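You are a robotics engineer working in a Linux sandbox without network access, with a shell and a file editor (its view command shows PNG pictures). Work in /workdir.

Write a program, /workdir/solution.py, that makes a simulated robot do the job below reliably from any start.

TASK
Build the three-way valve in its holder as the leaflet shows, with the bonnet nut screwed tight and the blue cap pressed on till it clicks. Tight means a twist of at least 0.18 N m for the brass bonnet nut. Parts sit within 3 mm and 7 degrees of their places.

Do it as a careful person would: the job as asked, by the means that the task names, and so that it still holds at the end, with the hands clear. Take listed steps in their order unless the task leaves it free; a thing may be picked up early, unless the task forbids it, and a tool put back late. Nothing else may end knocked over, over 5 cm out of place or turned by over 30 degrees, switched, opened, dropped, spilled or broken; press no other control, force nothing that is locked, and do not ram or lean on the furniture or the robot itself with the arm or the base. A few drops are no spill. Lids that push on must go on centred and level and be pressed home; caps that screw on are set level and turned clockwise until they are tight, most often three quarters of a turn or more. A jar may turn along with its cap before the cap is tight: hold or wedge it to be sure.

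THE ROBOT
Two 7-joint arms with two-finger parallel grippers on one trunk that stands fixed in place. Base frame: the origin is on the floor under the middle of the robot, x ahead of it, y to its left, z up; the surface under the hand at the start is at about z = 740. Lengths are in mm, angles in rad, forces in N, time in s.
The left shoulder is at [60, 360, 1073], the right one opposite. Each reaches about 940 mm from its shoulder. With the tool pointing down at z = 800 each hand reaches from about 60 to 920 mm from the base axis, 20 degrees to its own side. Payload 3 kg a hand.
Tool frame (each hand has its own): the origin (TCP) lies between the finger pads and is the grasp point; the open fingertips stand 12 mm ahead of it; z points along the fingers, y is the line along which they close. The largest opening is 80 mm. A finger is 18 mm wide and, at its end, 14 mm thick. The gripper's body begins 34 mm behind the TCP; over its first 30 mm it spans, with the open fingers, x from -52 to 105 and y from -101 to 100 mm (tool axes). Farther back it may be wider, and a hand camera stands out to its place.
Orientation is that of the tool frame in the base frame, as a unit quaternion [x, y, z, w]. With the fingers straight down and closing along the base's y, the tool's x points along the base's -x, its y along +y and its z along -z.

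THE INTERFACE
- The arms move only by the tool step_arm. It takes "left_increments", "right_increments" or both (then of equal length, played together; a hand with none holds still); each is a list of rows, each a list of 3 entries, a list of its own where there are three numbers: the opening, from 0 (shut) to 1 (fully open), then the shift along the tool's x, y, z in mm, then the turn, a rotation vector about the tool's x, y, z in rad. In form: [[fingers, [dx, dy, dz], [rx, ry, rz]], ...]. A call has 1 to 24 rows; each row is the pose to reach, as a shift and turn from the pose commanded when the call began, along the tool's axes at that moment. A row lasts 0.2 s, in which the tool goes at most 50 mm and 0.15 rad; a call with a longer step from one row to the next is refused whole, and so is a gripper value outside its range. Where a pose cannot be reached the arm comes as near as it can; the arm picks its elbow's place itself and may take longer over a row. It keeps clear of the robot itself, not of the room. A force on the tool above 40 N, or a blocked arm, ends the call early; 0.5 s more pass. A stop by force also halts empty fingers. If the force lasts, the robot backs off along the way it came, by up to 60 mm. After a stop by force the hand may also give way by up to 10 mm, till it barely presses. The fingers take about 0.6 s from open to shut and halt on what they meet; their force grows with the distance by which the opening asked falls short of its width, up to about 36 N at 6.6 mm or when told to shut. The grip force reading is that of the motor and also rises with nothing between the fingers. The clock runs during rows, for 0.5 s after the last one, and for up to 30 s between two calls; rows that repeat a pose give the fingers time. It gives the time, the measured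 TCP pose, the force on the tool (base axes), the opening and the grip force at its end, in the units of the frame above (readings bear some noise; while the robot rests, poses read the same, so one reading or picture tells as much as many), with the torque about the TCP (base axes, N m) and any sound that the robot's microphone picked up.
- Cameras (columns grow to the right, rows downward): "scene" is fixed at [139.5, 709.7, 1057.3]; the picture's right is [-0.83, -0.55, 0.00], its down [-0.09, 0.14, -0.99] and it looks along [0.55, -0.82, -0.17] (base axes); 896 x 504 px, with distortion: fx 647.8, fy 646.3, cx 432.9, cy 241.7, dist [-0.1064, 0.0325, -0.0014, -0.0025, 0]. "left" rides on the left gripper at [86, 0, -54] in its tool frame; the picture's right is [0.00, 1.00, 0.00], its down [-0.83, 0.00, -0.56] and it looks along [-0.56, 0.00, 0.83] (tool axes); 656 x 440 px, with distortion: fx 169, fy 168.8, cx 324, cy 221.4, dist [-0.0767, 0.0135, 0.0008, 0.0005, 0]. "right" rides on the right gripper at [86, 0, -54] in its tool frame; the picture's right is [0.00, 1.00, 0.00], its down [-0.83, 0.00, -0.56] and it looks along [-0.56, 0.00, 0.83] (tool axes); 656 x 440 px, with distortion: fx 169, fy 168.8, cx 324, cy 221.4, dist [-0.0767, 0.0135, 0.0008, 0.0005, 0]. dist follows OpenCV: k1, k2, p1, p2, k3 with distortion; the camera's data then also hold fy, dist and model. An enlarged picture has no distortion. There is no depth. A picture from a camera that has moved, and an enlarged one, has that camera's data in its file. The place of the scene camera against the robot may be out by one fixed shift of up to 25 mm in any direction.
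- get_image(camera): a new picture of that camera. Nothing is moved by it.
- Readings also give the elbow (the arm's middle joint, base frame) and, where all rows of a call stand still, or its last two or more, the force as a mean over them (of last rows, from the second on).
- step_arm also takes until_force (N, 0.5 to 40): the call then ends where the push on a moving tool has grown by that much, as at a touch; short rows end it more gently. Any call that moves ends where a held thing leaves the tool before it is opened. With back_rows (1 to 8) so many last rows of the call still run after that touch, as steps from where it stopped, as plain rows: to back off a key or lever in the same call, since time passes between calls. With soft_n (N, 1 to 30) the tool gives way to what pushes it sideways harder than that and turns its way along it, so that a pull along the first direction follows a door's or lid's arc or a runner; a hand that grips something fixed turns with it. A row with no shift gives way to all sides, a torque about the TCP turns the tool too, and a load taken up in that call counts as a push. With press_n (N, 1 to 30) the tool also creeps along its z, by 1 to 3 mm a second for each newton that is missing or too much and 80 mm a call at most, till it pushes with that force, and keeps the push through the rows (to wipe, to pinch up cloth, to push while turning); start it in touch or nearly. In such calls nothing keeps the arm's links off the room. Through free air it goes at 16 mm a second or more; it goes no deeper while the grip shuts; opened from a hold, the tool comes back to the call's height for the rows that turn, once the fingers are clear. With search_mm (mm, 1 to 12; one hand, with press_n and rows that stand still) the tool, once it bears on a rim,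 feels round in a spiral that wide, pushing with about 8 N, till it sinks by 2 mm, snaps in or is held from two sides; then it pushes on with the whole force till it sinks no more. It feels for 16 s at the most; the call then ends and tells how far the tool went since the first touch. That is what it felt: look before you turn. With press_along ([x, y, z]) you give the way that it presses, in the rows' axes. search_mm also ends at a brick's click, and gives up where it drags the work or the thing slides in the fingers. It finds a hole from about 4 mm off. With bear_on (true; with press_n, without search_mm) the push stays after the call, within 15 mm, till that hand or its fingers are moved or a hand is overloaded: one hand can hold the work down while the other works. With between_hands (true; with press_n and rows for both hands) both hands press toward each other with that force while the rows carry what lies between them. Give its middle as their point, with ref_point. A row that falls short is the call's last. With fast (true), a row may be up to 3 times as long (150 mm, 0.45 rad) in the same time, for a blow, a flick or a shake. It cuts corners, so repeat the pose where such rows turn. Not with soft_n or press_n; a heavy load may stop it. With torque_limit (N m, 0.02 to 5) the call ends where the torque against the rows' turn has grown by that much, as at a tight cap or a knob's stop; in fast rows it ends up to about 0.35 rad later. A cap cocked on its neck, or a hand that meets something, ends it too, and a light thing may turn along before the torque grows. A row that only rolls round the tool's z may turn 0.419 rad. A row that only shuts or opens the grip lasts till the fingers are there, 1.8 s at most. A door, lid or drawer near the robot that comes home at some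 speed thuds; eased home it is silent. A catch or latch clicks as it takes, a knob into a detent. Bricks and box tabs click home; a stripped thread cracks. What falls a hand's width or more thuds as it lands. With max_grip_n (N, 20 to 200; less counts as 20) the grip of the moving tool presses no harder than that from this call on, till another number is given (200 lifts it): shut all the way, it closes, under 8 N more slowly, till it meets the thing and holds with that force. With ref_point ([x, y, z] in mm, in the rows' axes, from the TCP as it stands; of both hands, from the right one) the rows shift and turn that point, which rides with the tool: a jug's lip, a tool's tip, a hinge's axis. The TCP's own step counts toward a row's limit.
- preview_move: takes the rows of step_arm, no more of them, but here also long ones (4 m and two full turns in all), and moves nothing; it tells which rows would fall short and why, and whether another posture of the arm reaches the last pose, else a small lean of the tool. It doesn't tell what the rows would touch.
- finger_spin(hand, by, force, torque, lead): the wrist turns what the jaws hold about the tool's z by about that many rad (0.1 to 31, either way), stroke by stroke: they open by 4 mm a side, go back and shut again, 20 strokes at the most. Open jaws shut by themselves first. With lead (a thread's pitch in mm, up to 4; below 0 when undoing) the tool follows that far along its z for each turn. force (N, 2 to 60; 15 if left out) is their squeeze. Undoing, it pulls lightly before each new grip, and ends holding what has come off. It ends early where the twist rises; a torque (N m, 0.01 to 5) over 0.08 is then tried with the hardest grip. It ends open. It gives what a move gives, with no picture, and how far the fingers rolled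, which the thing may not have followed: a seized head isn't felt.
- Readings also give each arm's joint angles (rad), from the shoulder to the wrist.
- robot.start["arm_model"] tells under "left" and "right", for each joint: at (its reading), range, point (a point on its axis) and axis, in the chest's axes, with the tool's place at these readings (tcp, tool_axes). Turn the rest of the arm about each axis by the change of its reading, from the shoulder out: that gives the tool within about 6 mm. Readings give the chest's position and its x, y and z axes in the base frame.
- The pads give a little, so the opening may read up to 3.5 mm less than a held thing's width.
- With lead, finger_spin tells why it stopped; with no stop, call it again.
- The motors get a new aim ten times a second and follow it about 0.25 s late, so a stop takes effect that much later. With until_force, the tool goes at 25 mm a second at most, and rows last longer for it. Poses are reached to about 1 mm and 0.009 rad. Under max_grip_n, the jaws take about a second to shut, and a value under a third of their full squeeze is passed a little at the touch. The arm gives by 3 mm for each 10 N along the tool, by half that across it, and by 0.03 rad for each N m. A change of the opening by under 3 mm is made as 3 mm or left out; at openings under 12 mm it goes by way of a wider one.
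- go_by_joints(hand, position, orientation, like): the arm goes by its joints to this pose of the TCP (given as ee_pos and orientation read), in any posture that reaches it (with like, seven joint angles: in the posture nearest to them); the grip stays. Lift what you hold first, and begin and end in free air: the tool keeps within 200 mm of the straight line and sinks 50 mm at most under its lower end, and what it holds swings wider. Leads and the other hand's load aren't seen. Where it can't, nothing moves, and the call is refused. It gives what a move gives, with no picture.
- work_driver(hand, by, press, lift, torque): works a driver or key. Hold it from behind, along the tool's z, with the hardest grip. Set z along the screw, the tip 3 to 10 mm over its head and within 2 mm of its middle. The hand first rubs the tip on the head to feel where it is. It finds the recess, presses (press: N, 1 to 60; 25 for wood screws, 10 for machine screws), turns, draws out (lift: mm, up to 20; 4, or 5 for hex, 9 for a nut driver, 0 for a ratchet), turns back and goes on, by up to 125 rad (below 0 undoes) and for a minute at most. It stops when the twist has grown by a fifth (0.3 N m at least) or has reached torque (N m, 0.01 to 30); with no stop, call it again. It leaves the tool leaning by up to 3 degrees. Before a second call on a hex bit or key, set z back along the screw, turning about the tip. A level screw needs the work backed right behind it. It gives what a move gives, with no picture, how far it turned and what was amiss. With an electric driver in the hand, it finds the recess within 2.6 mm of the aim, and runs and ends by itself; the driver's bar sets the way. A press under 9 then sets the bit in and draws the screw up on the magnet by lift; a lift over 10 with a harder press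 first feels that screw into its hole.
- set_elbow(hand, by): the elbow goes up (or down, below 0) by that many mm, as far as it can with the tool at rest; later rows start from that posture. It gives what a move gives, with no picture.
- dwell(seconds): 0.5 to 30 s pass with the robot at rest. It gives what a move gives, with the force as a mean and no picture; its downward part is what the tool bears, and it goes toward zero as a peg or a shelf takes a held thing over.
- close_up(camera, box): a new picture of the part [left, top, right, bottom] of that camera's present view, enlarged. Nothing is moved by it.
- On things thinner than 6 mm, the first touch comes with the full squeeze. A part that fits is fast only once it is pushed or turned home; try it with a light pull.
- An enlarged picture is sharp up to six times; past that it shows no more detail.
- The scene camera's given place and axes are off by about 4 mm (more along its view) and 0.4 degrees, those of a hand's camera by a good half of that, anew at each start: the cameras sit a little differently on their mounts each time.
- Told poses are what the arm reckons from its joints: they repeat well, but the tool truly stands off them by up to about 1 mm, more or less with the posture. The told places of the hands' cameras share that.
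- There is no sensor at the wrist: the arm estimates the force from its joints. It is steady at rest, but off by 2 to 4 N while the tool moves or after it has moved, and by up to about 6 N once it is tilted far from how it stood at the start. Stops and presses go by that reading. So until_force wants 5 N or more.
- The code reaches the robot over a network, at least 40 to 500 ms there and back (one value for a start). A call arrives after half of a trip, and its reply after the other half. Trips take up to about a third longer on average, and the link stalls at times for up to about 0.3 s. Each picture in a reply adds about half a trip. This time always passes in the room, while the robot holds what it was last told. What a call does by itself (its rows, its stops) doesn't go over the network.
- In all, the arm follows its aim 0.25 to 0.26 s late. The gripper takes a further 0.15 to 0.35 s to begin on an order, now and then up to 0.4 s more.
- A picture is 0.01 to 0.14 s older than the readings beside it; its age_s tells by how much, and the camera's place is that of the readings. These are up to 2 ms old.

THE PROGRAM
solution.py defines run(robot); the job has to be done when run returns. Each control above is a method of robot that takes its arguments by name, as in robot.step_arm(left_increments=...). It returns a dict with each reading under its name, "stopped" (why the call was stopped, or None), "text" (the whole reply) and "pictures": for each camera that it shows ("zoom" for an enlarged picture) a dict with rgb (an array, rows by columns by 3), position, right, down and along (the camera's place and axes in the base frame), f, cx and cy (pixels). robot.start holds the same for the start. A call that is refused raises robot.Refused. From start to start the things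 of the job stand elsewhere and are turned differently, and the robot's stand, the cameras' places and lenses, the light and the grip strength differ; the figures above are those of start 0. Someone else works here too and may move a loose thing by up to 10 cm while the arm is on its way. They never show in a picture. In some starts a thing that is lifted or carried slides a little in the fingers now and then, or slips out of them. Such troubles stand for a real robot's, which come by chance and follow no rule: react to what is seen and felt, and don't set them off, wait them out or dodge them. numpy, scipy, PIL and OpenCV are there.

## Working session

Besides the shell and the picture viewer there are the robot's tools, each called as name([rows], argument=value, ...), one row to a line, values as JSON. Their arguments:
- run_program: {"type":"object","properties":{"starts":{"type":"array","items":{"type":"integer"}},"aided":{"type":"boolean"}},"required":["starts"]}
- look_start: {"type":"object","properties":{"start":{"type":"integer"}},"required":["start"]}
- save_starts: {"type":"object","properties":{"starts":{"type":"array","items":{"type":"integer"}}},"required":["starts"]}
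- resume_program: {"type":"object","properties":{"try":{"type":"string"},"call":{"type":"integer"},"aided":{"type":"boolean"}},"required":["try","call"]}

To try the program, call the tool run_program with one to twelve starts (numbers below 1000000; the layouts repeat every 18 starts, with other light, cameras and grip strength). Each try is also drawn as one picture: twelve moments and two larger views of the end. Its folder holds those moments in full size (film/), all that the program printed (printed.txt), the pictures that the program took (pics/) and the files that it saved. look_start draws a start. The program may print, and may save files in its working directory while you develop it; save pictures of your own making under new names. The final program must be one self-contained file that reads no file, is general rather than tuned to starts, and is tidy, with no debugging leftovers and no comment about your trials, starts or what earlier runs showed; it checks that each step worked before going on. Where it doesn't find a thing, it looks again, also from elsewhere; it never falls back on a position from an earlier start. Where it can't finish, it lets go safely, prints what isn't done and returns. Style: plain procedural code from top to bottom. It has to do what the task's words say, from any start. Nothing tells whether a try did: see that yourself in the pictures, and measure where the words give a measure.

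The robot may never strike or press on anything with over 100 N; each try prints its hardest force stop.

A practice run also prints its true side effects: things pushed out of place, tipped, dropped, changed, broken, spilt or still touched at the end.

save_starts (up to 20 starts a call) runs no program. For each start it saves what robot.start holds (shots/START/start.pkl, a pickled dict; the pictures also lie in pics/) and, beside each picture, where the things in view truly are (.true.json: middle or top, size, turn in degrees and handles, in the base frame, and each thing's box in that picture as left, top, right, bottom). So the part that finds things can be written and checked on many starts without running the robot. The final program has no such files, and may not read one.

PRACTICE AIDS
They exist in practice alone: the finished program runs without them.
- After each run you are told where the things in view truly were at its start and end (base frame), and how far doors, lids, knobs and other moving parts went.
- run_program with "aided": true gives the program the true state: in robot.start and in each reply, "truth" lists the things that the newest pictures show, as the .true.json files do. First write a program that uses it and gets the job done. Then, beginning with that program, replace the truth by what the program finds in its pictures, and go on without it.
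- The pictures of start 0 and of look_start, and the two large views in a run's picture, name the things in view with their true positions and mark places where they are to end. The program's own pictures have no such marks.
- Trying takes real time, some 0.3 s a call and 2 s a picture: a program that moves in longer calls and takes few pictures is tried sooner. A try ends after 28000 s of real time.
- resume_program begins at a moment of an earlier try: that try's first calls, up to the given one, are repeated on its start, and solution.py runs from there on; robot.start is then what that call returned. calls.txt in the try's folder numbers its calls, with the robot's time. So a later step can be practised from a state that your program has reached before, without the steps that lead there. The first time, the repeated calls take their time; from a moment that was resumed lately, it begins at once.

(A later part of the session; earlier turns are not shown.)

```bash
cd /workdir && cat src/50_plan.py src/60_look.py
```

```text
# ---------------------------------------------------------------- keeping track of the table

def cells_under(points):
    cells = np.round((points[..., :2] - [MAP_X[0, 0], MAP_Y[0, 0]]) / CELL).astype(int)
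    return tuple(np.clip(cells, 0, np.array(MAP_X.shape) - 1).T)


def heights_of(name, pose):
    """The map of a thing's heights over the table."""
    heights = np.zeros(MAP_X.shape)
    near = cells_near(pose[:3, 3], 95)
    levels = np.arange(1, top_of(name, pose) - TABLE + 3, 2.0)
    points = np.stack(np.broadcast_arrays(MAP_X[near, None], MAP_Y[near, None], TABLE + levels), -1)
    filled = inside(placed([part for part in MODELS[name] if not part["hole"]], pose), points, -1.0)
    heights[near] = (filled * (levels + 1)).max(1)
    return heights


def top_of(name, pose):
    return carry(pose, OUTLINES[name])[:, 2].max()


def note(rig, name, pose):
    """Remembers where a thing is; None for one that is in the hand or lost."""
    rig["poses"].pop(name, None)
    rig["heights"].pop(name, None)
    if pose is not None:
        rig["poses"][name], rig["heights"][name] = pose, heights_of(name, pose)


def obstacles(rig, but=None):
    return np.max([rig["furniture"]] + [heights for name, heights in rig["heights"].items() if name != but], 0)


# ---------------------------------------------------------------- planning

def hand_points(opening):
    """Points on the underside of the fingers, the gripper's body and its camera, in the tool frame."""
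    boxes = [((-9, 9), side * (opening / 2 + np.array(y)), (z, z)) for side in (-1, 1)
             for y, z in (((0, 15), 12), ((0, 28), -10))]
    boxes += [((-21, 21), (-102, 102), (-34, -34)), ((-50, 50), (-35, 35), (-40, -40)),
              ((-26, -26), (-102, 102), (-95, -60)), ((26, 26), (-102, 102), (-95, -60)),
              ((52, 96), (-24, 24), (-50, -50)), ((112, 112), (-24, 24), (-75, -66))]
    ranges = [[np.linspace(low, high, int(abs(high - low) / 4) + 1) for low, high in box] for box in boxes]
    return np.vstack([np.stack(np.meshgrid(*axes), -1).reshape(-1, 3) for axes in ranges])


def loaded_points(rig, hand):
    """The points of a hand as it is now, and of what it holds."""
    points = hand_points(max(rig["opening"][hand], width(rig, hand)))
    if rig["held"][hand] is None:
        return points
    name, held = rig["held"][hand]
    return np.vstack([points, carry(held, OUTLINES[name])])


def with_wrist(hand, pose, points):
    """A hand's points at a pose, and points under the wrist, which comes low when the hand is tilted."""
    discs = ((carry(pose, [0, 0, -170]), 50, 45), (shoulder(hand) + wrist(hand, pose), 90, 62))
    return np.vstack([carry(pose, points)] + [centre + grid(6, r, r) - [0, 0, drop] for centre, r, drop in discs])


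def margins(heights):
    """The obstacles grown by more and more, each with the margin that this gives."""
    return [(margin, ndimage.maximum_filter(heights, 2 * int(margin / CELL) + 1)) for margin in (2, 6, 12, 20)]


def clearance(grown, points):
    """By about how many mm these points keep off the obstacles."""
    cells, kept = cells_under(points), 0
    for margin, heights in grown:
        below = heights[cells]
        if (points[:, 2] - TABLE < below + np.where(below > 0, 3 + margin / 4, 0.3)).any():
            break
        kept = margin
    return kept


def within_reach(hand, pose):
    inward = -unit(wrist(hand, pose) * [1, 1, 0])
    return shifted(pose, 1.1 * max(stretch(hand, pose) - REACH, 0) * inward)


def travel(rig, hand, target):
    """Goes to a pose through free air, over whatever is in the way. A load is carried low."""
    start = rig["aim"][hand]
    poses = [within_reach(hand, pose) for pose in [start] + path(hand, start, target, 25)]
    along = np.linspace(0, np.linalg.norm((target - start)[:2, 3]), len(poses))
    loaded = rig["held"][hand] is not None
    least = 28 if loaded or along[-1] < 130 else 100
    floor = TABLE + np.maximum(ndimage.maximum_filter(obstacles(rig), 17) + 12, least)
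    points = loaded_points(rig, hand)
    heights = np.array([pose[2, 3] for pose in poses])
    needed = heights + [(floor[cells_under(spots)] - spots[:, 2]).max()
                        for spots in (with_wrist(hand, pose, points) for pose in poses)]
    if loaded:
        heights[1:-1] = heights.min()
    heights = (np.maximum(heights, needed) - 1.5 * np.abs(along - along[:, None])).max(1)
    move(rig, hand, *map(at_height, poses, heights), target)


def park(rig, hand):
    home = tool_pose(PARKING[hand], 0)
    if np.linalg.norm((rig["aim"][hand] - home)[:3, 3]) > 20:
        travel(rig, hand, home)
    return True


def take_turn(rig, hand):
    """Gets the other arm out of the way."""
    park(rig, other(hand))


def free_pose(rig, hand, poses):
    """The first of these poses that a hand reaches with room to spare, or None."""
    grown, points = margins(obstacles(rig)), loaded_points(rig, hand)
    return next((pose for pose in poses
                 if reachable(hand, pose) and clearance(grown, with_wrist(hand, pose, points)) >= 12), None)


def grasp_poses(name, pose):
    """Ways to grip a part as it rests: the tool's pose, the part's pose in the hand, its width there and a skew.

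    A bar that is gripped askew turns square to the jaws as they close.
    """
    grips = [(point, heading_of(pose[:, axis]) + angle, size, skew) for point, axis, size in BARS[name]
             for angle in (0, np.pi) for skew in SKEWS if abs(pose[2, axis]) < 0.8 and pose[2, 2] < 0.8]
    if abs(pose[2, 2]) >= 0.8:
        height, turns = GRIPS[name]
        grips += [((0, 0, height), heading_of(pose[:, 0]) + np.radians(angle), size, 0) for angle, size in turns]
    ground = max(carry(pose, OUTLINES[name])[:, 2].min(), TABLE)
    for tilt in TILTS:
        lowest = ground + 12 * np.cos(tilt) + 9 * abs(np.sin(tilt)) + 0.9
        for point, yaw, size, skew in grips:
            grasps = [drawn_back(tool_pose(carry(pose, point), angle, tilt), 8) for angle in (yaw, yaw + skew)]
            square, grasp = [at_height(grasp, max(grasp[2, 3], lowest)) for grasp in grasps]
            yield grasp, np.linalg.inv(square) @ pose, size, skew


def drawn_back(pose, by=30):
    return pose @ pose_of([0, 0, -by])


def fouls(name, pose, grasp, opening):
    """Whether the open hand would meet a part on its way to a grasp."""
    points = np.vstack([carry(drawn_back(grasp, by), hand_points(opening)) for by in range(0, 31, 6)])
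    return inside(placed(MODELS[name], pose), points, -2.0).any()


def choose_grip(rig, name, drawback):
    """The best way to grip a part, or None. drawback(grip) tells how badly a grip serves later on."""
    pose, options = rig["poses"][name], []
    for grasp, held, size, skew in grasp_poses(name, pose):
        for hand in HANDS:
            if reachable(hand, grasp) and reachable(hand, drawn_back(grasp)):
                grip = {"hand": hand, "grasp": grasp, "held": held, "size": size}
                strain = abs(wrap(tool_yaw(grasp) - bearing(hand, grasp))) + max(stretch(hand, grasp) - 660, 0) / 15
                options.append((drawback(grip) + strain + 14 * abs(skew), grip, (size + 18 * abs(np.sin(skew))) / np.cos(skew)))
    grown = margins(obstacles(rig, name))
    best, best_cost = None, np.inf
    for base, grip, span in sorted(options, key=lambda option: option[0]):
        for spare in (22, 11) if base + 3 < best_cost else ():
            opening = min(span + spare, 80)
            room = clearance(grown, with_wrist(grip["hand"], grip["grasp"], hand_points(opening)))
            cost = base + 60 / max(room, 1) + (22 - spare) / 4
            if room and cost < best_cost and not fouls(name, pose, grip["grasp"], opening):
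                best, best_cost = dict(grip, opening=opening), cost
    return best


def resting_ways(name, held):
    """Tool poses that have a held part on the ground at the origin, each after a cost: the least for upright."""
    tools = np.array([tool_pose((0, 0, 0), 0, tilt) for tilt in RESTING_TILTS])
    feet, hands = ((tools[:, 2, :3] @ points.T).min(1) for points in (carry(held, OUTLINES[name]), hand_points(20)))
    ways = []
    for tool, foot, gap in zip(tools, feet, np.maximum(feet - hands, 0)):
        lean = np.degrees(lean_of(tool @ held))
        cost = lean + (5 if name == "stem" else 1.3) * abs(wrap(lean, 90)) + gap + 100 * max(gap - 10, 0)
        ways.append((cost, shifted(tool, -middle(name, tool @ held) * [1, 1, 0] - [0, 0, foot - gap])))
    return sorted(ways, key=lambda way: way[0])


def resting_goals(rig, hand):
    """Tool poses that leave a held part at rest on a free spot; those first that leave it most nearly upright."""
    name, held = rig["held"][hand]
    now, heights = rig["aim"][hand], obstacles(rig)
    room = np.minimum(ndimage.distance_transform_edt((heights == 0) & rig["table"]) * CELL - LOOKS[name][1],
                      0.5 * ndimage.distance_transform_edt(heights < 40) * CELL)[::10, ::10].ravel()
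    spots = MAP_CELLS[::10, ::10, :2].reshape(-1, 2)
    outward = spots - shoulder(hand)[:2]
    for _, tool in resting_ways(name, held):
        rising = (tool @ held)[2, 2]
        distance, leeway = (580, 180) if rising > 0.7 else (470, 70)
        off = np.abs(np.linalg.norm(outward, axis=1) - distance) - leeway
        cost = np.linalg.norm(spots - now[:2, 3], axis=1) + 12 * np.maximum(65 - room, 0) + 20 * np.maximum(off, 0)
        for spot in [spot for spot in np.argsort(cost)[:300] if room[spot] > 25]:
            if abs(rising) < 0.7:
                yaws = [heading_of(outward[spot]) - heading_of((tool @ held)[:, 2])]
            else:
                yaws = tool_yaw(now) + np.radians([0, 30, -30, 60, -60, 120, -120, 180])
            for yaw in yaws:
                yield upright(*spots[spot], TABLE, yaw) @ tool
# ---------------------------------------------------------------- measuring

def survey(rig, offset):
    """Looks over the whole table with both hands and notes where the things on it are."""
    views = []
    for hand in sorted(HANDS, key=lambda hand: -np.linalg.norm(rig["aim"][hand][:3, 3] - PARKING[hand])):
        take_turn(rig, hand)
        for x, z in ((750, 1030), (480, 1000)):
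            travel(rig, hand, tool_pose([x - abs(offset), (210 + offset) * SIDE[hand], z], 0))
            views += [picture(rig, hand, box) for box in SURVEY_BOXES]
    rig["bare"] |= bare_table(views)
    rig["furniture"] = furniture_heights(rig["bare"])
    rig["table"] = open_table(rig["bare"], rig["furniture"])
    for name in ["stand"] + loose_parts(rig):
        note(rig, name, None)
    for name in [name for name in LOOKS if name not in rig["poses"]]:
        trusted = rig["mistaken"].get(name, 0) < 2
        pose, quality = search(views, name, rig["table"] & (obstacles(rig) == 0) & trusted)
        if DEBUG and (quality < .66 or lean_of(pose) > .3): print('survey', name, None if pose is None else brief(pose), round(quality, 2))
        if quality > 0.5:
            note(rig, name, pose)


def two_views(rig, hand, hover, point, radius):
    """Views of a point from beside a pose and from that pose, where the hand stays."""
    heading = turn([0, 0, tool_yaw(hover)])
    asides = [shifted(hover, heading @ [x, y, 10]) for x, y in ((75, 0), (40, 60), (40, -60), (0, 70), (0, -70))]
    if rig["held"][hand]:
        asides.sort(key=lambda pose: np.linalg.norm((pose - rig["aim"][hand])[:3, 3]))
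    aside = free_pose(rig, hand, asides + [shifted(hover, heading @ shift) for shift in ([-70, 0, 0], [0, 0, 70])])
    views = []
    for pose in [hover] if aside is None else [aside, hover]:
        travel(rig, hand, pose)
        views.append(look_at(rig, hand, point, radius))
    return views


def cover(views, rig, but):
    """Tells the views what may hide things in them."""
    for name, pose in rig["poses"].items():
        if name not in but and any(np.linalg.norm((pose - rig["poses"][seen])[:2, 3]) < 120 for seen in but):
            for view in views:
                view["covers"].append(placed(MODELS[name], pose))


def examine(views, name, pose):
    """The pose of a part that was last seen at about this one, and the quality of the match."""
    point, radius = np.append(middle(name, pose)[:2], TABLE), LOOKS[name][1]
    fits = []
    for tumble in sorted([(0, 0)] + TUMBLES[name], key=lambda tumble: abs(np.radians(tumble[1]) - lean_of(pose))):
        poses = rest_poses(name, tumble, point)
        groups = [poses[k:k + 9] for k in range(0, 36, 9)] if name == "body" else [poses]
        fits += [match_resting(views, name, group, 5 + radius / 2, 0.6 + radius / 40) for group in groups]
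        if name in KEYED and max(quality for _, quality in fits) > 0.77:
            break
    if DEBUG: print('  rests', sorted([(round(float(q), 2), round(np.degrees(lean_of(p)))) for p, q in fits])[::-1][:4])
    return max(fits, key=lambda fit: fit[1] + 0.015 * fit[0][2, 2])


def bore_signs(view, pose):
    """For each side of the stem's plug that faces a view: how much less it mirrors the table where a bore would be."""
    eye = carry(np.linalg.inv(pose), view["pose"][:3, 3])
    found = {}
    for side in range(4):
        if abs(wrap(np.arctan2(eye[1], eye[0]) - side * np.pi / 2)) < np.radians(56):
            levels = []
            for heights in ((6.5, 7.8, 9.2, 10.5), (15, 16, 17, 18)):
                points = [[9.6 * np.cos(a), 9.6 * np.sin(a), z] for z in heights
                          for a in side * np.pi / 2 + np.array([-0.25, -0.12, 0, 0.12, 0.25])]
                levels.append(sample(tones(view), project(view, carry(pose, points)))[:, 0].mean())
            found[side] = float(levels[1] - levels[0])
    return found


def turn_stem_right(rig, hand):
    """Walks round the standing stem till its one blank side is known, and notes the pose accordingly."""
    pose, signs = rig["poses"]["stem"], {}
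    yaws = yaw_of(pose) + np.pi / 4 + np.arange(4) * np.pi / 2
    first = np.abs(wrap(yaws - bearing(hand, pose_of(pose[:3, 3])))).argmin()
    for yaw in yaws[(first + np.array([0, 2, 1, 3])) % 4]:
        stands = [tool_pose(carry(upright(*pose[:3, 3], yaw), [-back, 0, z]), yaw) for z in (105, 150) for back in (45, 15, -15)]
        stand = free_pose(rig, hand, stands)
        if stand is not None:
            travel(rig, hand, stand)
            view = look_at(rig, hand, carry(pose, [0, 0, 30]), 40)
            seen, _ = refine([view], MODELS["stem"], pose, [1, 1, 0.1, 0, 0, 0], 1.5)
            for side, sign in bore_signs(view, seen).items():
                signs.setdefault(side, []).append(sign)
        means = {side: np.mean(values) for side, values in signs.items()}
        if DEBUG: print('  bores', {k: np.round(v, 2).tolist() for k, v in signs.items()})
        blank = [side for side in range(4) if means.get(side, 0) < 0.1]
        if len(blank) == 1:
            break
    else:
        if len(means) < 4:
            raise Trouble("the stem's bores can't be seen")
        blank = [min(means, key=means.get)]
    note(rig, "stem", pose @ upright(0, 0, 0, (blank[0] - 1) * np.pi / 2))


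def measure_held(rig, hand, name, held):
    """A part's pose in the hand, which it may have slid from."""
    view = look_at(rig, hand, middle(name, rig["aim"][hand] @ held), 1.2 * max(LOOKS[name][1], HEIGHTS[name] / 2) + 12)
    view = dict(view, pose=rig["mount"][hand], covers=[finger_model(view["width"])])
    spin = 0.1 * bool(LOOKS[name][0])
    same, same_share = refine([view], MODELS[name], held, [1, 1, 0.15, 0.004, 0.004, spin], 1.5)
    tipped = [pose_of(axes=turn([0, angle, 0])) @ held for angle in np.radians(np.arange(-24, 25, 4))]
    start = best_match([view], MODELS[name], tipped, grid(0.7, 9, 0, 9), 0.5)
    slid, slid_share = refine([view], MODELS[name], start, [3, 0.5, 3, 0.01, 0.1, spin], 1.5)
    if DEBUG: print('  held', name, held[:3, 3].round(1), 'same', same[:3, 3].round(1), round(same_share, 2), 'slid', slid[:3, 3].round(1), np.degrees(Rotation.from_matrix(slid[:3, :3] @ held[:3, :3].T).as_rotvec()).round(1), round(slid_share, 2))
    return (slid, slid_share) if slid_share > same_share + 0.1 else (same, same_share)


def built_model(rig):
    """The holder and all that is in it, in the holder's frame."""
    back = np.linalg.inv(rig["poses"]["holder"])
    return sum((placed(MODELS[name], back @ rig["poses"][name]) for name in rig["built"]), MODELS["holder"])


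def measure_valve(rig, views):
    """Notes where these views have the holder and what is in it."""
    old = rig["poses"]["holder"]
    model = built_model(rig)
    start = best_match(views, model, [old], grid(0.8, 4, 4), 0.8)
    new, share = refine(views, model, start, [9, 9, 0.5, 0.001, 0.001, 0.03], 1.8, upright(*start[:2, 3], TABLE, yaw_of(old)))
    if DEBUG: print('  valve', brief(new), round(share, 2))
    if share < 0.3:
        raise Trouble("the holder isn't seen as it should be")
    for name in ["holder"] + rig["built"]:
        note(rig, name, new @ np.linalg.inv(old) @ rig["poses"][name])


def measure_built(rig, views, name):
    """Notes where a part that is in the holder stands within its play."""
    views = [dict(view, covers=list(view["covers"])) for view in views]
    cover(views, rig, [name])
    lean = 0.008 * (name == "stem")
    pose, share = refine(views, MODELS[name], rig["poses"][name], [0.5, 0.5, 0.2, lean, lean, 0.06], 1.5)
    if DEBUG: print('  built', name, brief(np.linalg.inv(rig['poses']['holder']) @ pose), round(share, 2))
    if share > 0.25:
        note(rig, name, pose)


def seat_of(rig, name):
    """Where a part belongs."""
    holder = rig["poses"]["holder"]
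    base = rig["poses"][(["holder"] + rig["built"][:2])[-1]]
    x, y, _ = carry(base, [0, 0, 55])
    return upright(x, y, holder[2, 3] + SEATS[name], yaw_of(base if name == "handle" else holder))


def find_on_valve(rig, views, name, expected):
    """Where on the valve's axis a part is, or None. Less proof is asked where it is expected."""
    seat = seat_of(rig, name)
    note(rig, name, seat)
    views = [dict(view, covers=list(view["covers"])) for view in views]
    cover(views, rig, [name])
    note(rig, name, None)
    proof = {"packing": 0.65, "gland": 0.6, "cap": 0.6}.get(name, 0.5)
    turns = np.radians(np.arange(-30, 31, 10) if name in ("nut", "handle") else [0])
    fits = []
    for rise in np.arange(0, 126 - SEATS[name] if name not in ("body", "stem") else 36, 6.0):
        poses = [seat @ upright(0, 0, rise, angle) for angle in turns]
        start = best_match(views, MODELS[name], poses, grid(0.7, 1.5, 1.5, 3), 0.6)
        fits.append(refine(views, MODELS[name], start, [0.6, 0.6, 2, 0.02, 0.02, 0.1 * bool(LOOKS[name][0])], 1.5))
        if fits[0][1] > proof + 0.05:
            break
    pose, share = max(fits, key=lambda fit: fit[1])
    if DEBUG: print('  on valve', name, brief(np.linalg.inv(seat) @ pose), [round(f[1], 2) for f in fits])
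    return pose if share > proof - 0.15 * expected else None
```

```bash
cd /workdir && cat src/70_task.py; cat dev/debug.py dev/mk.sh dev/x_post.py dev/sum.sh
```

```text
# ---------------------------------------------------------------- handling parts

def loose_parts(rig):
    return [name for name in ORDER if name not in rig["built"]]


def on_valve(rig, name):
    """Whether a part was last seen upright on the valve's axis."""
    pose = rig["poses"].get(name)
    return pose is not None and lean_of(pose) < 0.2 and np.linalg.norm((pose - seat_of(rig, name))[:2, 3]) < 6


def find(rig, name):
    """Looks for a thing whose place isn't known, on the table and on the valve, from new places each time."""
    for offset in (0, -60, 70):
        if name not in rig["poses"]:
            survey(rig, offset)
        if name not in rig["poses"] and name == loose_parts(rig)[0]:
            look_at_valve(rig, name, expected=False)
    if name not in rig["poses"]:
        raise Trouble(f"the {name} isn't found")
    return True


def setting_poses(rig, name, held, near):
    """The tool poses that hold a part in its seat, those first that are turned least from the pose near."""
    seat = seat_of(rig, name)
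    if name in KEYED:
        turns = [0, np.pi] if name == "handle" else [0]
    else:
        headings = [0, np.pi] if name == "cap" else np.radians(np.arange(0, 360, 30))
        turns = np.array(headings) - tool_yaw(np.linalg.inv(held))
    poses = [seat @ upright(0, 0, 0, angle) @ np.linalg.inv(held) for angle in turns]
    return sorted(poses, key=lambda pose: abs(wrap(tool_yaw(pose) - tool_yaw(near))))


def serves(rig, name, grip):
    """Whether a part that is taken in this grip can go straight to its seat."""
    held = grip["held"]
    if held[2, 2] > -0.998 or lean_of(rig["poses"][name]) > 0.3 or name == "handle" and abs(held[1, 0]) > 0.7:
        return False
    return any(reachable(grip["hand"], goal) for goal in setting_poses(rig, name, held, grip["grasp"]))


def plan(rig, name, like=None):
    """The grip for a part: one that takes it to its seat if there is one, else one for setting it down better.

    With like, only grips close to that one count.
    """
    def drawback(grip):
        grasp, held = grip["grasp"], grip["held"]
        if like and (grip["hand"] != like["hand"] or angle_between(grasp, like["grasp"]) > 0.25):
            return np.inf
        if lean_of(rig["poses"][name]) > 0.3:
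            return 0.5 * resting_ways(name, held)[0][0]
        awkward = 8 * abs(held[1, 0]) * (name == "handle") + 4 * np.arccos(min(-grasp[2, 2], 1)) + 2 * (held[0, 2] > 0.1)
        return awkward + 40 * (not serves(rig, name, grip))

    return choose_grip(rig, name, drawback)


def approach(rig, name):
    """Brings a hand over a part and measures the part from there. Returns the grip for taking it."""
    for _ in range(5):
        pose, grip = rig["poses"][name], plan(rig, name)
        if grip is None:
            break
        hand, grasp, direct = grip["hand"], grip["grasp"], serves(rig, name, grip)
        take_turn(rig, hand)
        rig["opening"][hand] = 80.0
        if DEBUG: rig['tag'] = (name, 'table')
        hover = at_height(drawn_back(grasp), max(grasp[2, 3] + 45, top_of(name, pose) + 35))
        views = two_views(rig, hand, hover, middle(name, pose), max(LOOKS[name][1], HEIGHTS[name] / 2) + 30)
        seen, quality = examine(views, name, pose)
        if DEBUG: print('t%.0f' % rig['reading']['t'], name, hand, 'direct' if direct else 'FETCH', 'tilt %.0f' % np.degrees(np.arccos(min(1, -grasp[2, 2]))), 'yaw %.0f' % np.degrees(tool_yaw(grasp)), 'table', brief(seen), round(quality, 2))
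        if quality < 0.58:
            break
        if name == "stem" and rig["stem known"]:
            seen = seen @ upright(0, 0, 0, np.pi / 2 * np.round(wrap(yaw_of(pose) - yaw_of(seen)) / (np.pi / 2)))
        note(rig, name, seen)
        if name == "stem" and direct and lean_of(seen) < 0.1 and not rig["stem known"]:
            if DEBUG: rig['tag'] = (name, 'bores')
            turn_stem_right(rig, hand)
            rig["stem known"] = True
            continue
        grip = plan(rig, name, grip)
        if grip and serves(rig, name, grip) == direct and abs(lean_of(seen) - lean_of(pose)) < 0.4:
            return grip
    rig["mistaken"][name] = rig["mistaken"].get(name, 0) + cells_near(middle(name, rig["poses"][name]), 25)
    note(rig, name, None)
    raise Trouble(f"the {name} can't be seen or got at where it was thought to be")


def take(rig, name, grip):
    """Grips a part from above."""
    pose, hand, grasp = rig["poses"][name], grip["hand"], grip["grasp"]
    rig["opening"][hand] = grip["opening"]
    move(rig, hand, at_height(drawn_back(grasp), rig["aim"][hand][2, 3]), settle=4)
    raise_elbow(rig, hand)
    note(rig, name, None)
    if feel(rig, hand, drawn_back(grasp), grasp, force=7, step=4) and rig["aim"][hand][2, 3] > grasp[2, 3] + 2:
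        raise Trouble(f"the fingers met something on their way to the {name}")
    set_opening(rig, hand, 0)
    if not 0.8 * grip["size"] - 1 < width(rig, hand) < 1.12 * grip["size"] + 1:
        if DEBUG: print('  WIDTH', name, width(rig, hand), grip['size'])
        set_opening(rig, hand, grip["opening"])
        raise Trouble(f"the fingers didn't close on the {name}")
    if DEBUG: rig['tag'] = (name, 'gripped'); rig['lifted'] = rig['reading']['t'], rig['aim'][hand][:3, 3].copy()
    held = np.linalg.inv(look_at(rig, hand, middle(name, pose), 45)["tool"]) @ grasp @ grip["held"]
    held[1, 3] = grip["held"][1, 3]
    rig["held"][hand] = name, held
    rig["mistaken"].pop(name, None)


def still_held(rig, hand):
    """Measures the part in a hand anew."""
    name, held = rig["held"][hand]
    if DEBUG: rig['tag'] = (name, 'held')
    held, _ = measure_held(rig, hand, name, held)
    rig["held"][hand] = name, held
    return held


def lift(rig, hand, by):
    move(rig, hand, shifted(rig["aim"][hand], [0, 0, by]), step=15, settle=0)


def let_go(rig, hand):
    """Opens the fingers a little and draws the hand up."""
    rig["held"][hand] = None
    set_opening(rig, hand, min(width(rig, hand) + 12, 80))
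    lift(rig, hand, 55)


def resting_place(rig, hand):
    """The tool pose for putting down the part that a hand holds."""
    grown, points = margins(obstacles(rig)), hand_points(width(rig, hand) + 12)
    for goal in resting_goals(rig, hand):
        if reachable(hand, goal) and clearance(grown, with_wrist(hand, shifted(goal, [0, 0, 1]), points)) >= 12:
            return goal
    raise Trouble(f"there is no room to put the {rig['held'][hand][0]} down")


def settled(name, pose):
    """How a part will come to rest that is let go at a pose."""
    tumble = min([(0, 0)] + TUMBLES[name], key=lambda tumble: abs(np.radians(tumble[1]) - lean_of(pose)))
    rests = rest_poses(name, tumble, np.append(middle(name, pose)[:2], TABLE))
    return min(rests, key=lambda rest: angle_between(rest, pose) - 9 * rest[:3, 2] @ pose[:3, 2])


def put_down(rig, hand):
    """Sets the part that a hand holds on a free spot of the table, as nearly upright as the wrist allows."""
    name, held = rig["held"][hand][0], still_held(rig, hand)
    goal = resting_place(rig, hand)
    if DEBUG: print('  put down', name, 'tool', goal[:3, 3].round(), 'yaw %.0f' % np.degrees(tool_yaw(goal)), 'tilt %.0f' % np.degrees(np.arccos(min(1, -goal[2, 2]))), 'part', brief(goal @ held))
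    travel(rig, hand, shifted(goal, [0, 0, 28]))
    raise_elbow(rig, hand)
    feel(rig, hand, shifted(goal, [0, 0, -8]), force=5)
    pose = settled(name, rig["aim"][hand] @ held)
    let_go(rig, hand)
    note(rig, name, pose)
    rig["stem known"] = False


def set_anew(rig, name, grip):
    take(rig, name, grip)
    lift(rig, grip["hand"], 28)
    put_down(rig, grip["hand"])


def bring_in_reach(rig, name):
    """Sets a part down anew till it stands so that a hand can take it to its seat. Returns that hand's grip."""
    for _ in range(7):
        grip = approach(rig, name)
        if serves(rig, name, grip):
            return grip
        set_anew(rig, name, grip)
    raise Trouble(f"the {name} can't be taken so that it reaches its seat")


# ---------------------------------------------------------------- building

def valve_top(rig):
    return TABLE + max([45] + [SEATS[name] + HEIGHTS[name] for name in rig["built"]])


def carry_to_valve(rig, hand, name):
    """Brings the held part over its seat. Returns the tool pose that would have it in the seat."""
    goals = [goal for goal in setting_poses(rig, name, rig["held"][hand][1], rig["aim"][hand]) if reachable(hand, goal)]
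    if not goals:
        raise Trouble(f"the {name} sits so in the hand that it can't reach its seat")
    rise = valve_top(rig) + 24 - seat_of(rig, name)[2, 3]
    if DEBUG: rig['tag'] = (name, 'valve')
    views = two_views(rig, hand, shifted(goals[0], [0, 0, rise]), rig["poses"]["holder"][:3, 3] + [0, 0, 55], 80)
    for view in views:
        view["covers"].append(placed(MODELS[name], view["tool"] @ rig["held"][hand][1]))
    measure_valve(rig, views)
    if name != "body":
        measure_built(rig, views, "body" if name == "stem" else "stem")
    return setting_poses(rig, name, still_held(rig, hand), goals[0])[0]


def lower(rig, hand, name, goal):
    """Lowers the held part onto its seat. Tells by how much it stays short of where the hand can take it."""
    end = goal[2, 3] + {"packing": 8, "nut": 5.5, "cap": 1.2}.get(name, 0)
    feel(rig, hand, at_height(goal, end - 6), force=9)
    if DEBUG: print('  lowered', name, 'short %.1f' % (rig["aim"][hand][2, 3] - end), 'off', (rig['aim'][hand] - goal)[:2, 3].round(1))
    if rig["aim"][hand][2, 3] - end > 2.5:
        play(rig, hand, [rig["aim"][hand]] * 4, press_n=9, search_mm=3)
        if DEBUG: print('  searched', name, 'short %.1f' % (rig["aim"][hand][2, 3] - end), 'off', (rig['aim'][hand] - goal)[:2, 3].round(1))
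    return rig["aim"][hand][2, 3] - end


def screw_nut(rig, hand):
    """Turns the nut down till it has withstood the twist twice running."""
    rig["held"][hand] = None
    stops, axis = 0, rig["aim"][hand][:2, 3]
    for _ in range(6):
        reading = rig["reading"] = rig["robot"].finger_spin(hand=hand, by=12, force=20, torque=NUT_TWIST, lead=1.5)
        rig["aim"][hand] = shifted(measured(rig, hand), rig["offset"][hand])
        rig["opening"][hand] = width(rig, hand)
        move(rig, hand, pose_of([*axis, rig["aim"][hand][2, 3]], rig["aim"][hand][:3, :3]))
        if DEBUG: print('  spin', reading[hand + '_ee_pos'], extra(reading))
        stops = stops + 1 if "rose to the torque" in reading["text"] else 0
        if stops == 2:
            return True
    return False


def make_fast(rig, hand, name, goal):
    """Tightens the nut or clicks the cap on, and lets go of the part."""
    if name == "nut":
        rig["tight"] = screw_nut(rig, hand)
    if name == "cap" and "snap" not in rig["heard"]:
        feel(rig, hand, shifted(goal, [0, 0, -10]), force=18, step=1.2)
    let_go(rig, hand)


def set_in(rig, name):
    """Takes a part from the table to its seat."""
    grip = bring_in_reach(rig, name)
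    hand = grip["hand"]
    take(rig, name, grip)
    lift(rig, hand, 28)
    for _ in range(3):
        goal = carry_to_valve(rig, hand, name)
        entry = shifted(goal, [0, 0, valve_top(rig) - seat_of(rig, name)[2, 3]])
        move(rig, hand, shifted(entry, [0, 0, 6]), step=8, settle=0)
        short = lower(rig, hand, name, goal)
        if short < 3 or name not in ("body", "stem") and rig["aim"][hand][2, 3] < entry[2, 3] - 5:
            return make_fast(rig, hand, name, goal)
        lift(rig, hand, entry[2, 3] + 24 - rig["aim"][hand][2, 3])
    raise Trouble(f"the {name} doesn't go into its seat")


def valve_stand(rig, name, height):
    """The nearest hand and a pose for it on the valve's axis, with the fingers across the run."""
    seat = seat_of(rig, name)
    poses = [tool_pose([*seat[:2, 3], height], yaw_of(seat) + angle) for angle in (0, np.pi)]
    stands = [(np.linalg.norm((aim - pose)[:3, 3]) + 50 * angle_between(aim, pose), hand, pose)
              for hand, aim in rig["aim"].items() for pose in poses if reachable(hand, pose)]
    if not stands:
        raise Trouble("no hand reaches the valve")
    return min(stands, key=lambda stand: stand[0])[1:]


def press_home(rig, name):
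    """Presses on the cap with the shut fingertips, or on the packing with them astride the stem."""
    hand, pressing = valve_stand(rig, name, top_of(name, rig["poses"][name]) + 12)
    take_turn(rig, hand)
    rig["opening"][hand] = 0.0 if name == "cap" else 12.0
    over = at_height(pressing, max(valve_top(rig), pressing[2, 3]) + 30)
    travel(rig, hand, over)
    feel(rig, hand, shifted(pressing, [0, 0, -16]), force=26 if name == "cap" else 10)
    move(rig, hand, over, step=15, settle=0)


def reseat(rig, name):
    """Grips a part that is on the valve but not home, and works it into its seat."""
    pose = rig["poses"][name]
    grip = choose_grip(rig, name, lambda grip: 0 if serves(rig, name, grip) else np.inf)
    if grip is None:
        raise Trouble(f"no hand can get at the {name} on the valve")
    hand, grasp = grip["hand"], grip["grasp"]
    take_turn(rig, hand)
    travel(rig, hand, at_height(grasp, max(valve_top(rig), grasp[2, 3]) + 35))
    take(rig, name, grip)
    goal = setting_poses(rig, name, rig["held"][hand][1], grasp)[0]
    if name in KEYED:
        square = turn([0, 0, wrap(yaw_of(rig["poses"]["holder"]) - yaw_of(pose), LOOKS[name][0])])
        goal[:3, :3] = square @ grasp[:3, :3]
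    else:
        goal[:3, :3] = grasp[:3, :3]
    lower(rig, hand, name, goal)
    make_fast(rig, hand, name, goal)


def look_at_valve(rig, name, expected=True):
    """Notes where a part is on the valve, if it is there."""
    holder = rig["poses"]["holder"]
    top = max(valve_top(rig), TABLE + SEATS[name] + HEIGHTS[name]) + 32
    hand = min(HANDS, key=lambda hand: np.linalg.norm((rig["aim"][hand] - holder)[:2, 3]))
    take_turn(rig, hand)
    rig["opening"][hand] = 80.0
    if DEBUG: rig['tag'] = (name, 'after')
    stand = free_pose(rig, hand, [tool_pose([*holder[:2, 3], top + rise], yaw)
                                  for rise in (0, 40) for yaw in (tool_yaw(rig["aim"][hand]), 0)])
    if stand is None:
        raise Trouble("there is no room to look at the valve")
    views = two_views(rig, hand, stand, holder[:3, 3] + [0, 0, 62], 72)
    measure_valve(rig, views)
    note(rig, name, find_on_valve(rig, views, name, expected))


def is_home(rig, name):
    if not on_valve(rig, name):
        return False
    pose, holder = rig["poses"][name], rig["poses"]["holder"]
    turned = abs(wrap(yaw_of(pose) - yaw_of(holder), np.pi)) if name in KEYED else 0
    fast = {"nut": rig["tight"], "cap": "snap" in rig["heard"]}.get(name, True)
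    return abs(pose[2, 3] - seat_of(rig, name)[2, 3]) < 2.5 and turned < np.radians(4) and fast


def install(rig, name):
    """Does the next step toward having a part in its seat. Tells whether it sits there."""
    find(rig, name)
    if is_home(rig, name):
        return True
    if not on_valve(rig, name):
        set_in(rig, name)
    elif name in ("packing", "cap"):
        press_home(rig, name)
    else:
        reseat(rig, name)
    look_at_valve(rig, name)
    return is_home(rig, name)


def fetch(rig, name):
    """Brings a part nearer if it stands out of easy reach, while the valve isn't yet in the arm's way."""
    find(rig, name)
    grip = plan(rig, name)
    if grip and not serves(rig, name, grip):
        set_anew(rig, name, approach(rig, name))
    return True


def free_hands(rig):
    """Puts down what a hand still holds after a mishap."""
    for hand in HANDS:
        if rig["held"][hand]:
            put_down(rig, hand)


def persist(rig, step, subject, attempts):
    """Repeats a step for a thing or a hand till it tells of success."""
    for _ in range(attempts):
        try:
            free_hands(rig)
            if step(rig, subject):
                return True
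        except (Trouble, rig["robot"].Refused) as trouble:
            print(f"Mishap: {trouble}.")
            rig["stem known"] = False
    return False


def get_ready(rig, hand):
    """Calibrates a hand's camera, over other backgrounds if need be."""
    for y in (210, 280, 150):
        travel(rig, hand, tool_pose([480, y * SIDE[hand], 1000], 0))
        if calibrate(rig, hand):
            return True
    return False


def build(rig):
    """Does the job. Returns what kept it from being finished, or None."""
    for hand in HANDS:
        if not persist(rig, get_ready, hand, 2):
            return f"the {hand} camera could not be calibrated"
    if not persist(rig, find, "holder", 2):
        return "the holder was not found"
    for name in ORDER[1:]:
        persist(rig, fetch, name, 3)
    for name in ORDER:
        if not persist(rig, install, name, 9):
            return f"the {name} could not be put in"
        note(rig, name, at_height(rig["poses"][name], seat_of(rig, name)[2, 3]))
        rig["built"].append(name)
    return None


def run(robot):
    rig = {"robot": robot, "reading": robot.start, "heard": "", "poses": {}, "heights": {}, "built": [],
           "bare": np.zeros(MAP_X.shape, bool), "furniture": np.zeros(MAP_X.shape), "mistaken": {},
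           "stem known": False, "tight": False}
    rig["aim"] = {hand: measured(rig, hand) for hand in HANDS}
    for key, value in (("mount", camera_mount()), ("offset", np.zeros(3)), ("opening", 80.0), ("held", None)):
        rig[key] = dict.fromkeys(HANDS, value)
    if DEBUG: RIG.append(rig)
    failure = build(rig)
    for hand in HANDS:
        persist(rig, park, hand, 3)
    print(f"Not done: {failure}. Still to go in: {', '.join(loose_parts(rig))}." if failure else "The valve is built.")
import pickle, time
DEBUG = True
LOG = []
np.set_printoptions(precision=2, suppress=True, linewidth=200)
def extra(r):
    return [l[:90] for l in r['text'].split('\n') if not l.startswith(('left_', 'right_', 'chest', 't:', 'left joints', 'right joints'))]
def log_move(rig, hand, options):
    r = rig["reading"]
    if abs(r[hand + '_joint angles'][4]) > 1.0: print('  J5', hand, r[hand + '_joint angles'], r[hand + '_ee_pos'])
    if 'left the tool' in r['text'] or rig['held'][hand] and r[hand + '_width'] < 2: print('  SLIP', rig['held'][hand], 'after %.1f s' % (r['t'] - rig['lifted'][0]), 'moved', (np.array(r[hand + '_ee_pos']) - rig['lifted'][1]).round()) if 0 else print('  SLIP', rig['held'][hand] and rig['held'][hand][0], 'after %.1f s' % (r['t'] - rig['lifted'][0]), 'moved', (np.array(r[hand + '_ee_pos']) - rig['lifted'][1]).round())
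    if extra(r) or 'press_n' in options:
        print('  t%.0f' % r['t'], hand[0], options or '', r[hand + '_ee_pos'], 'F', r[hand + '_ft_force'], 'w', r[hand + '_width'], [l.replace('the force on the tool changed by as much as was asked', 'touch').split(';')[0] for l in extra(r)])
def log_view(rig, hand, view, shot):
    view['id'] = len(LOG)
    LOG.append(dict(hand=hand, rgb=shot['rgb'], f=view['f'], centre=view['centre'], pose=view['pose'], tool=view['tool'], width=view['width'], t=rig['reading']['t'], tag=rig.get('tag'), poses=dict(rig['poses'])))
def dump(rig):
    pickle.dump(dict(views=LOG, rig={k: v for k, v in rig.items() if k in ('mount', 'poses', 'aim', 'opening', 'built', 'furniture', 'table')}), open('log.pkl', 'wb'))
def brief(P):
    return '%s yaw %.1f lean %.1f' % (P[:3, 3].round(1), np.degrees(yaw_of(P)), np.degrees(lean_of(P)))
RIG = []
plain_run = run
def run(robot):
    try:
        plain_run(robot)
    finally:
        dump(RIG[0])
        print('=' + ' ' * 2600 + '=')
#!/bin/bash
# usage: mk.sh extra.py  -> dev build
cd /workdir; (for f in src/[1-8]*.py dev/debug.py "$@"; do cat $f; echo; echo; done) > solution.py; python3 -m py_compile solution.py
def J(rig, hand, what):
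    r = rig['reading']; print(what, hand[0], r[hand + '_joint angles'], r[hand + '_elbow'], extra(r))
def build(rig):
    for k in range(5):
        for hand in HANDS:
            for x, z in ((750, 1030), (480, 1000)):
                o = (0, -60, 70)[k % 3]
                travel(rig, hand, tool_pose([x - abs(o), (210 + o) * SIDE[hand], z], 0)); J(rig, hand, 'survey%d' % x)
            park(rig, hand); J(rig, hand, 'park')
    for hand in HANDS:
        p = rig['aim'][hand]
        rig['reading'] = rig['robot'].set_elbow(hand=hand, by=200); J(rig, hand, 'elbow')
        t = rig['reading']['t']
        rig['reading'] = rig['robot'].go_by_joints(hand=hand, position=list(PARKING[hand]), orientation=[0, 1, 0, 0], like=[0.2 * SIDE[hand], -0.5, 0, 2.6, 0, 1.0, 0.2 * SIDE[hand]]); J(rig, hand, 'joints')
        print(rig['reading']['text'], rig['reading']['t'] - t)
    print(rig['robot'].start['arm_model']['left'])
#!/bin/bash
# usage: sum.sh prefix -> the noteworthy lines of each run
for d in /workdir/runs/$1*; do echo "== $(basename $d)"; grep -E "Mishap|SLIP|WIDTH|Not done|built\.|Error|Traceback|searched|J5|survey|FETCH|NOTE" $d/printed.txt | cut -c1-${2:-150}; done
```

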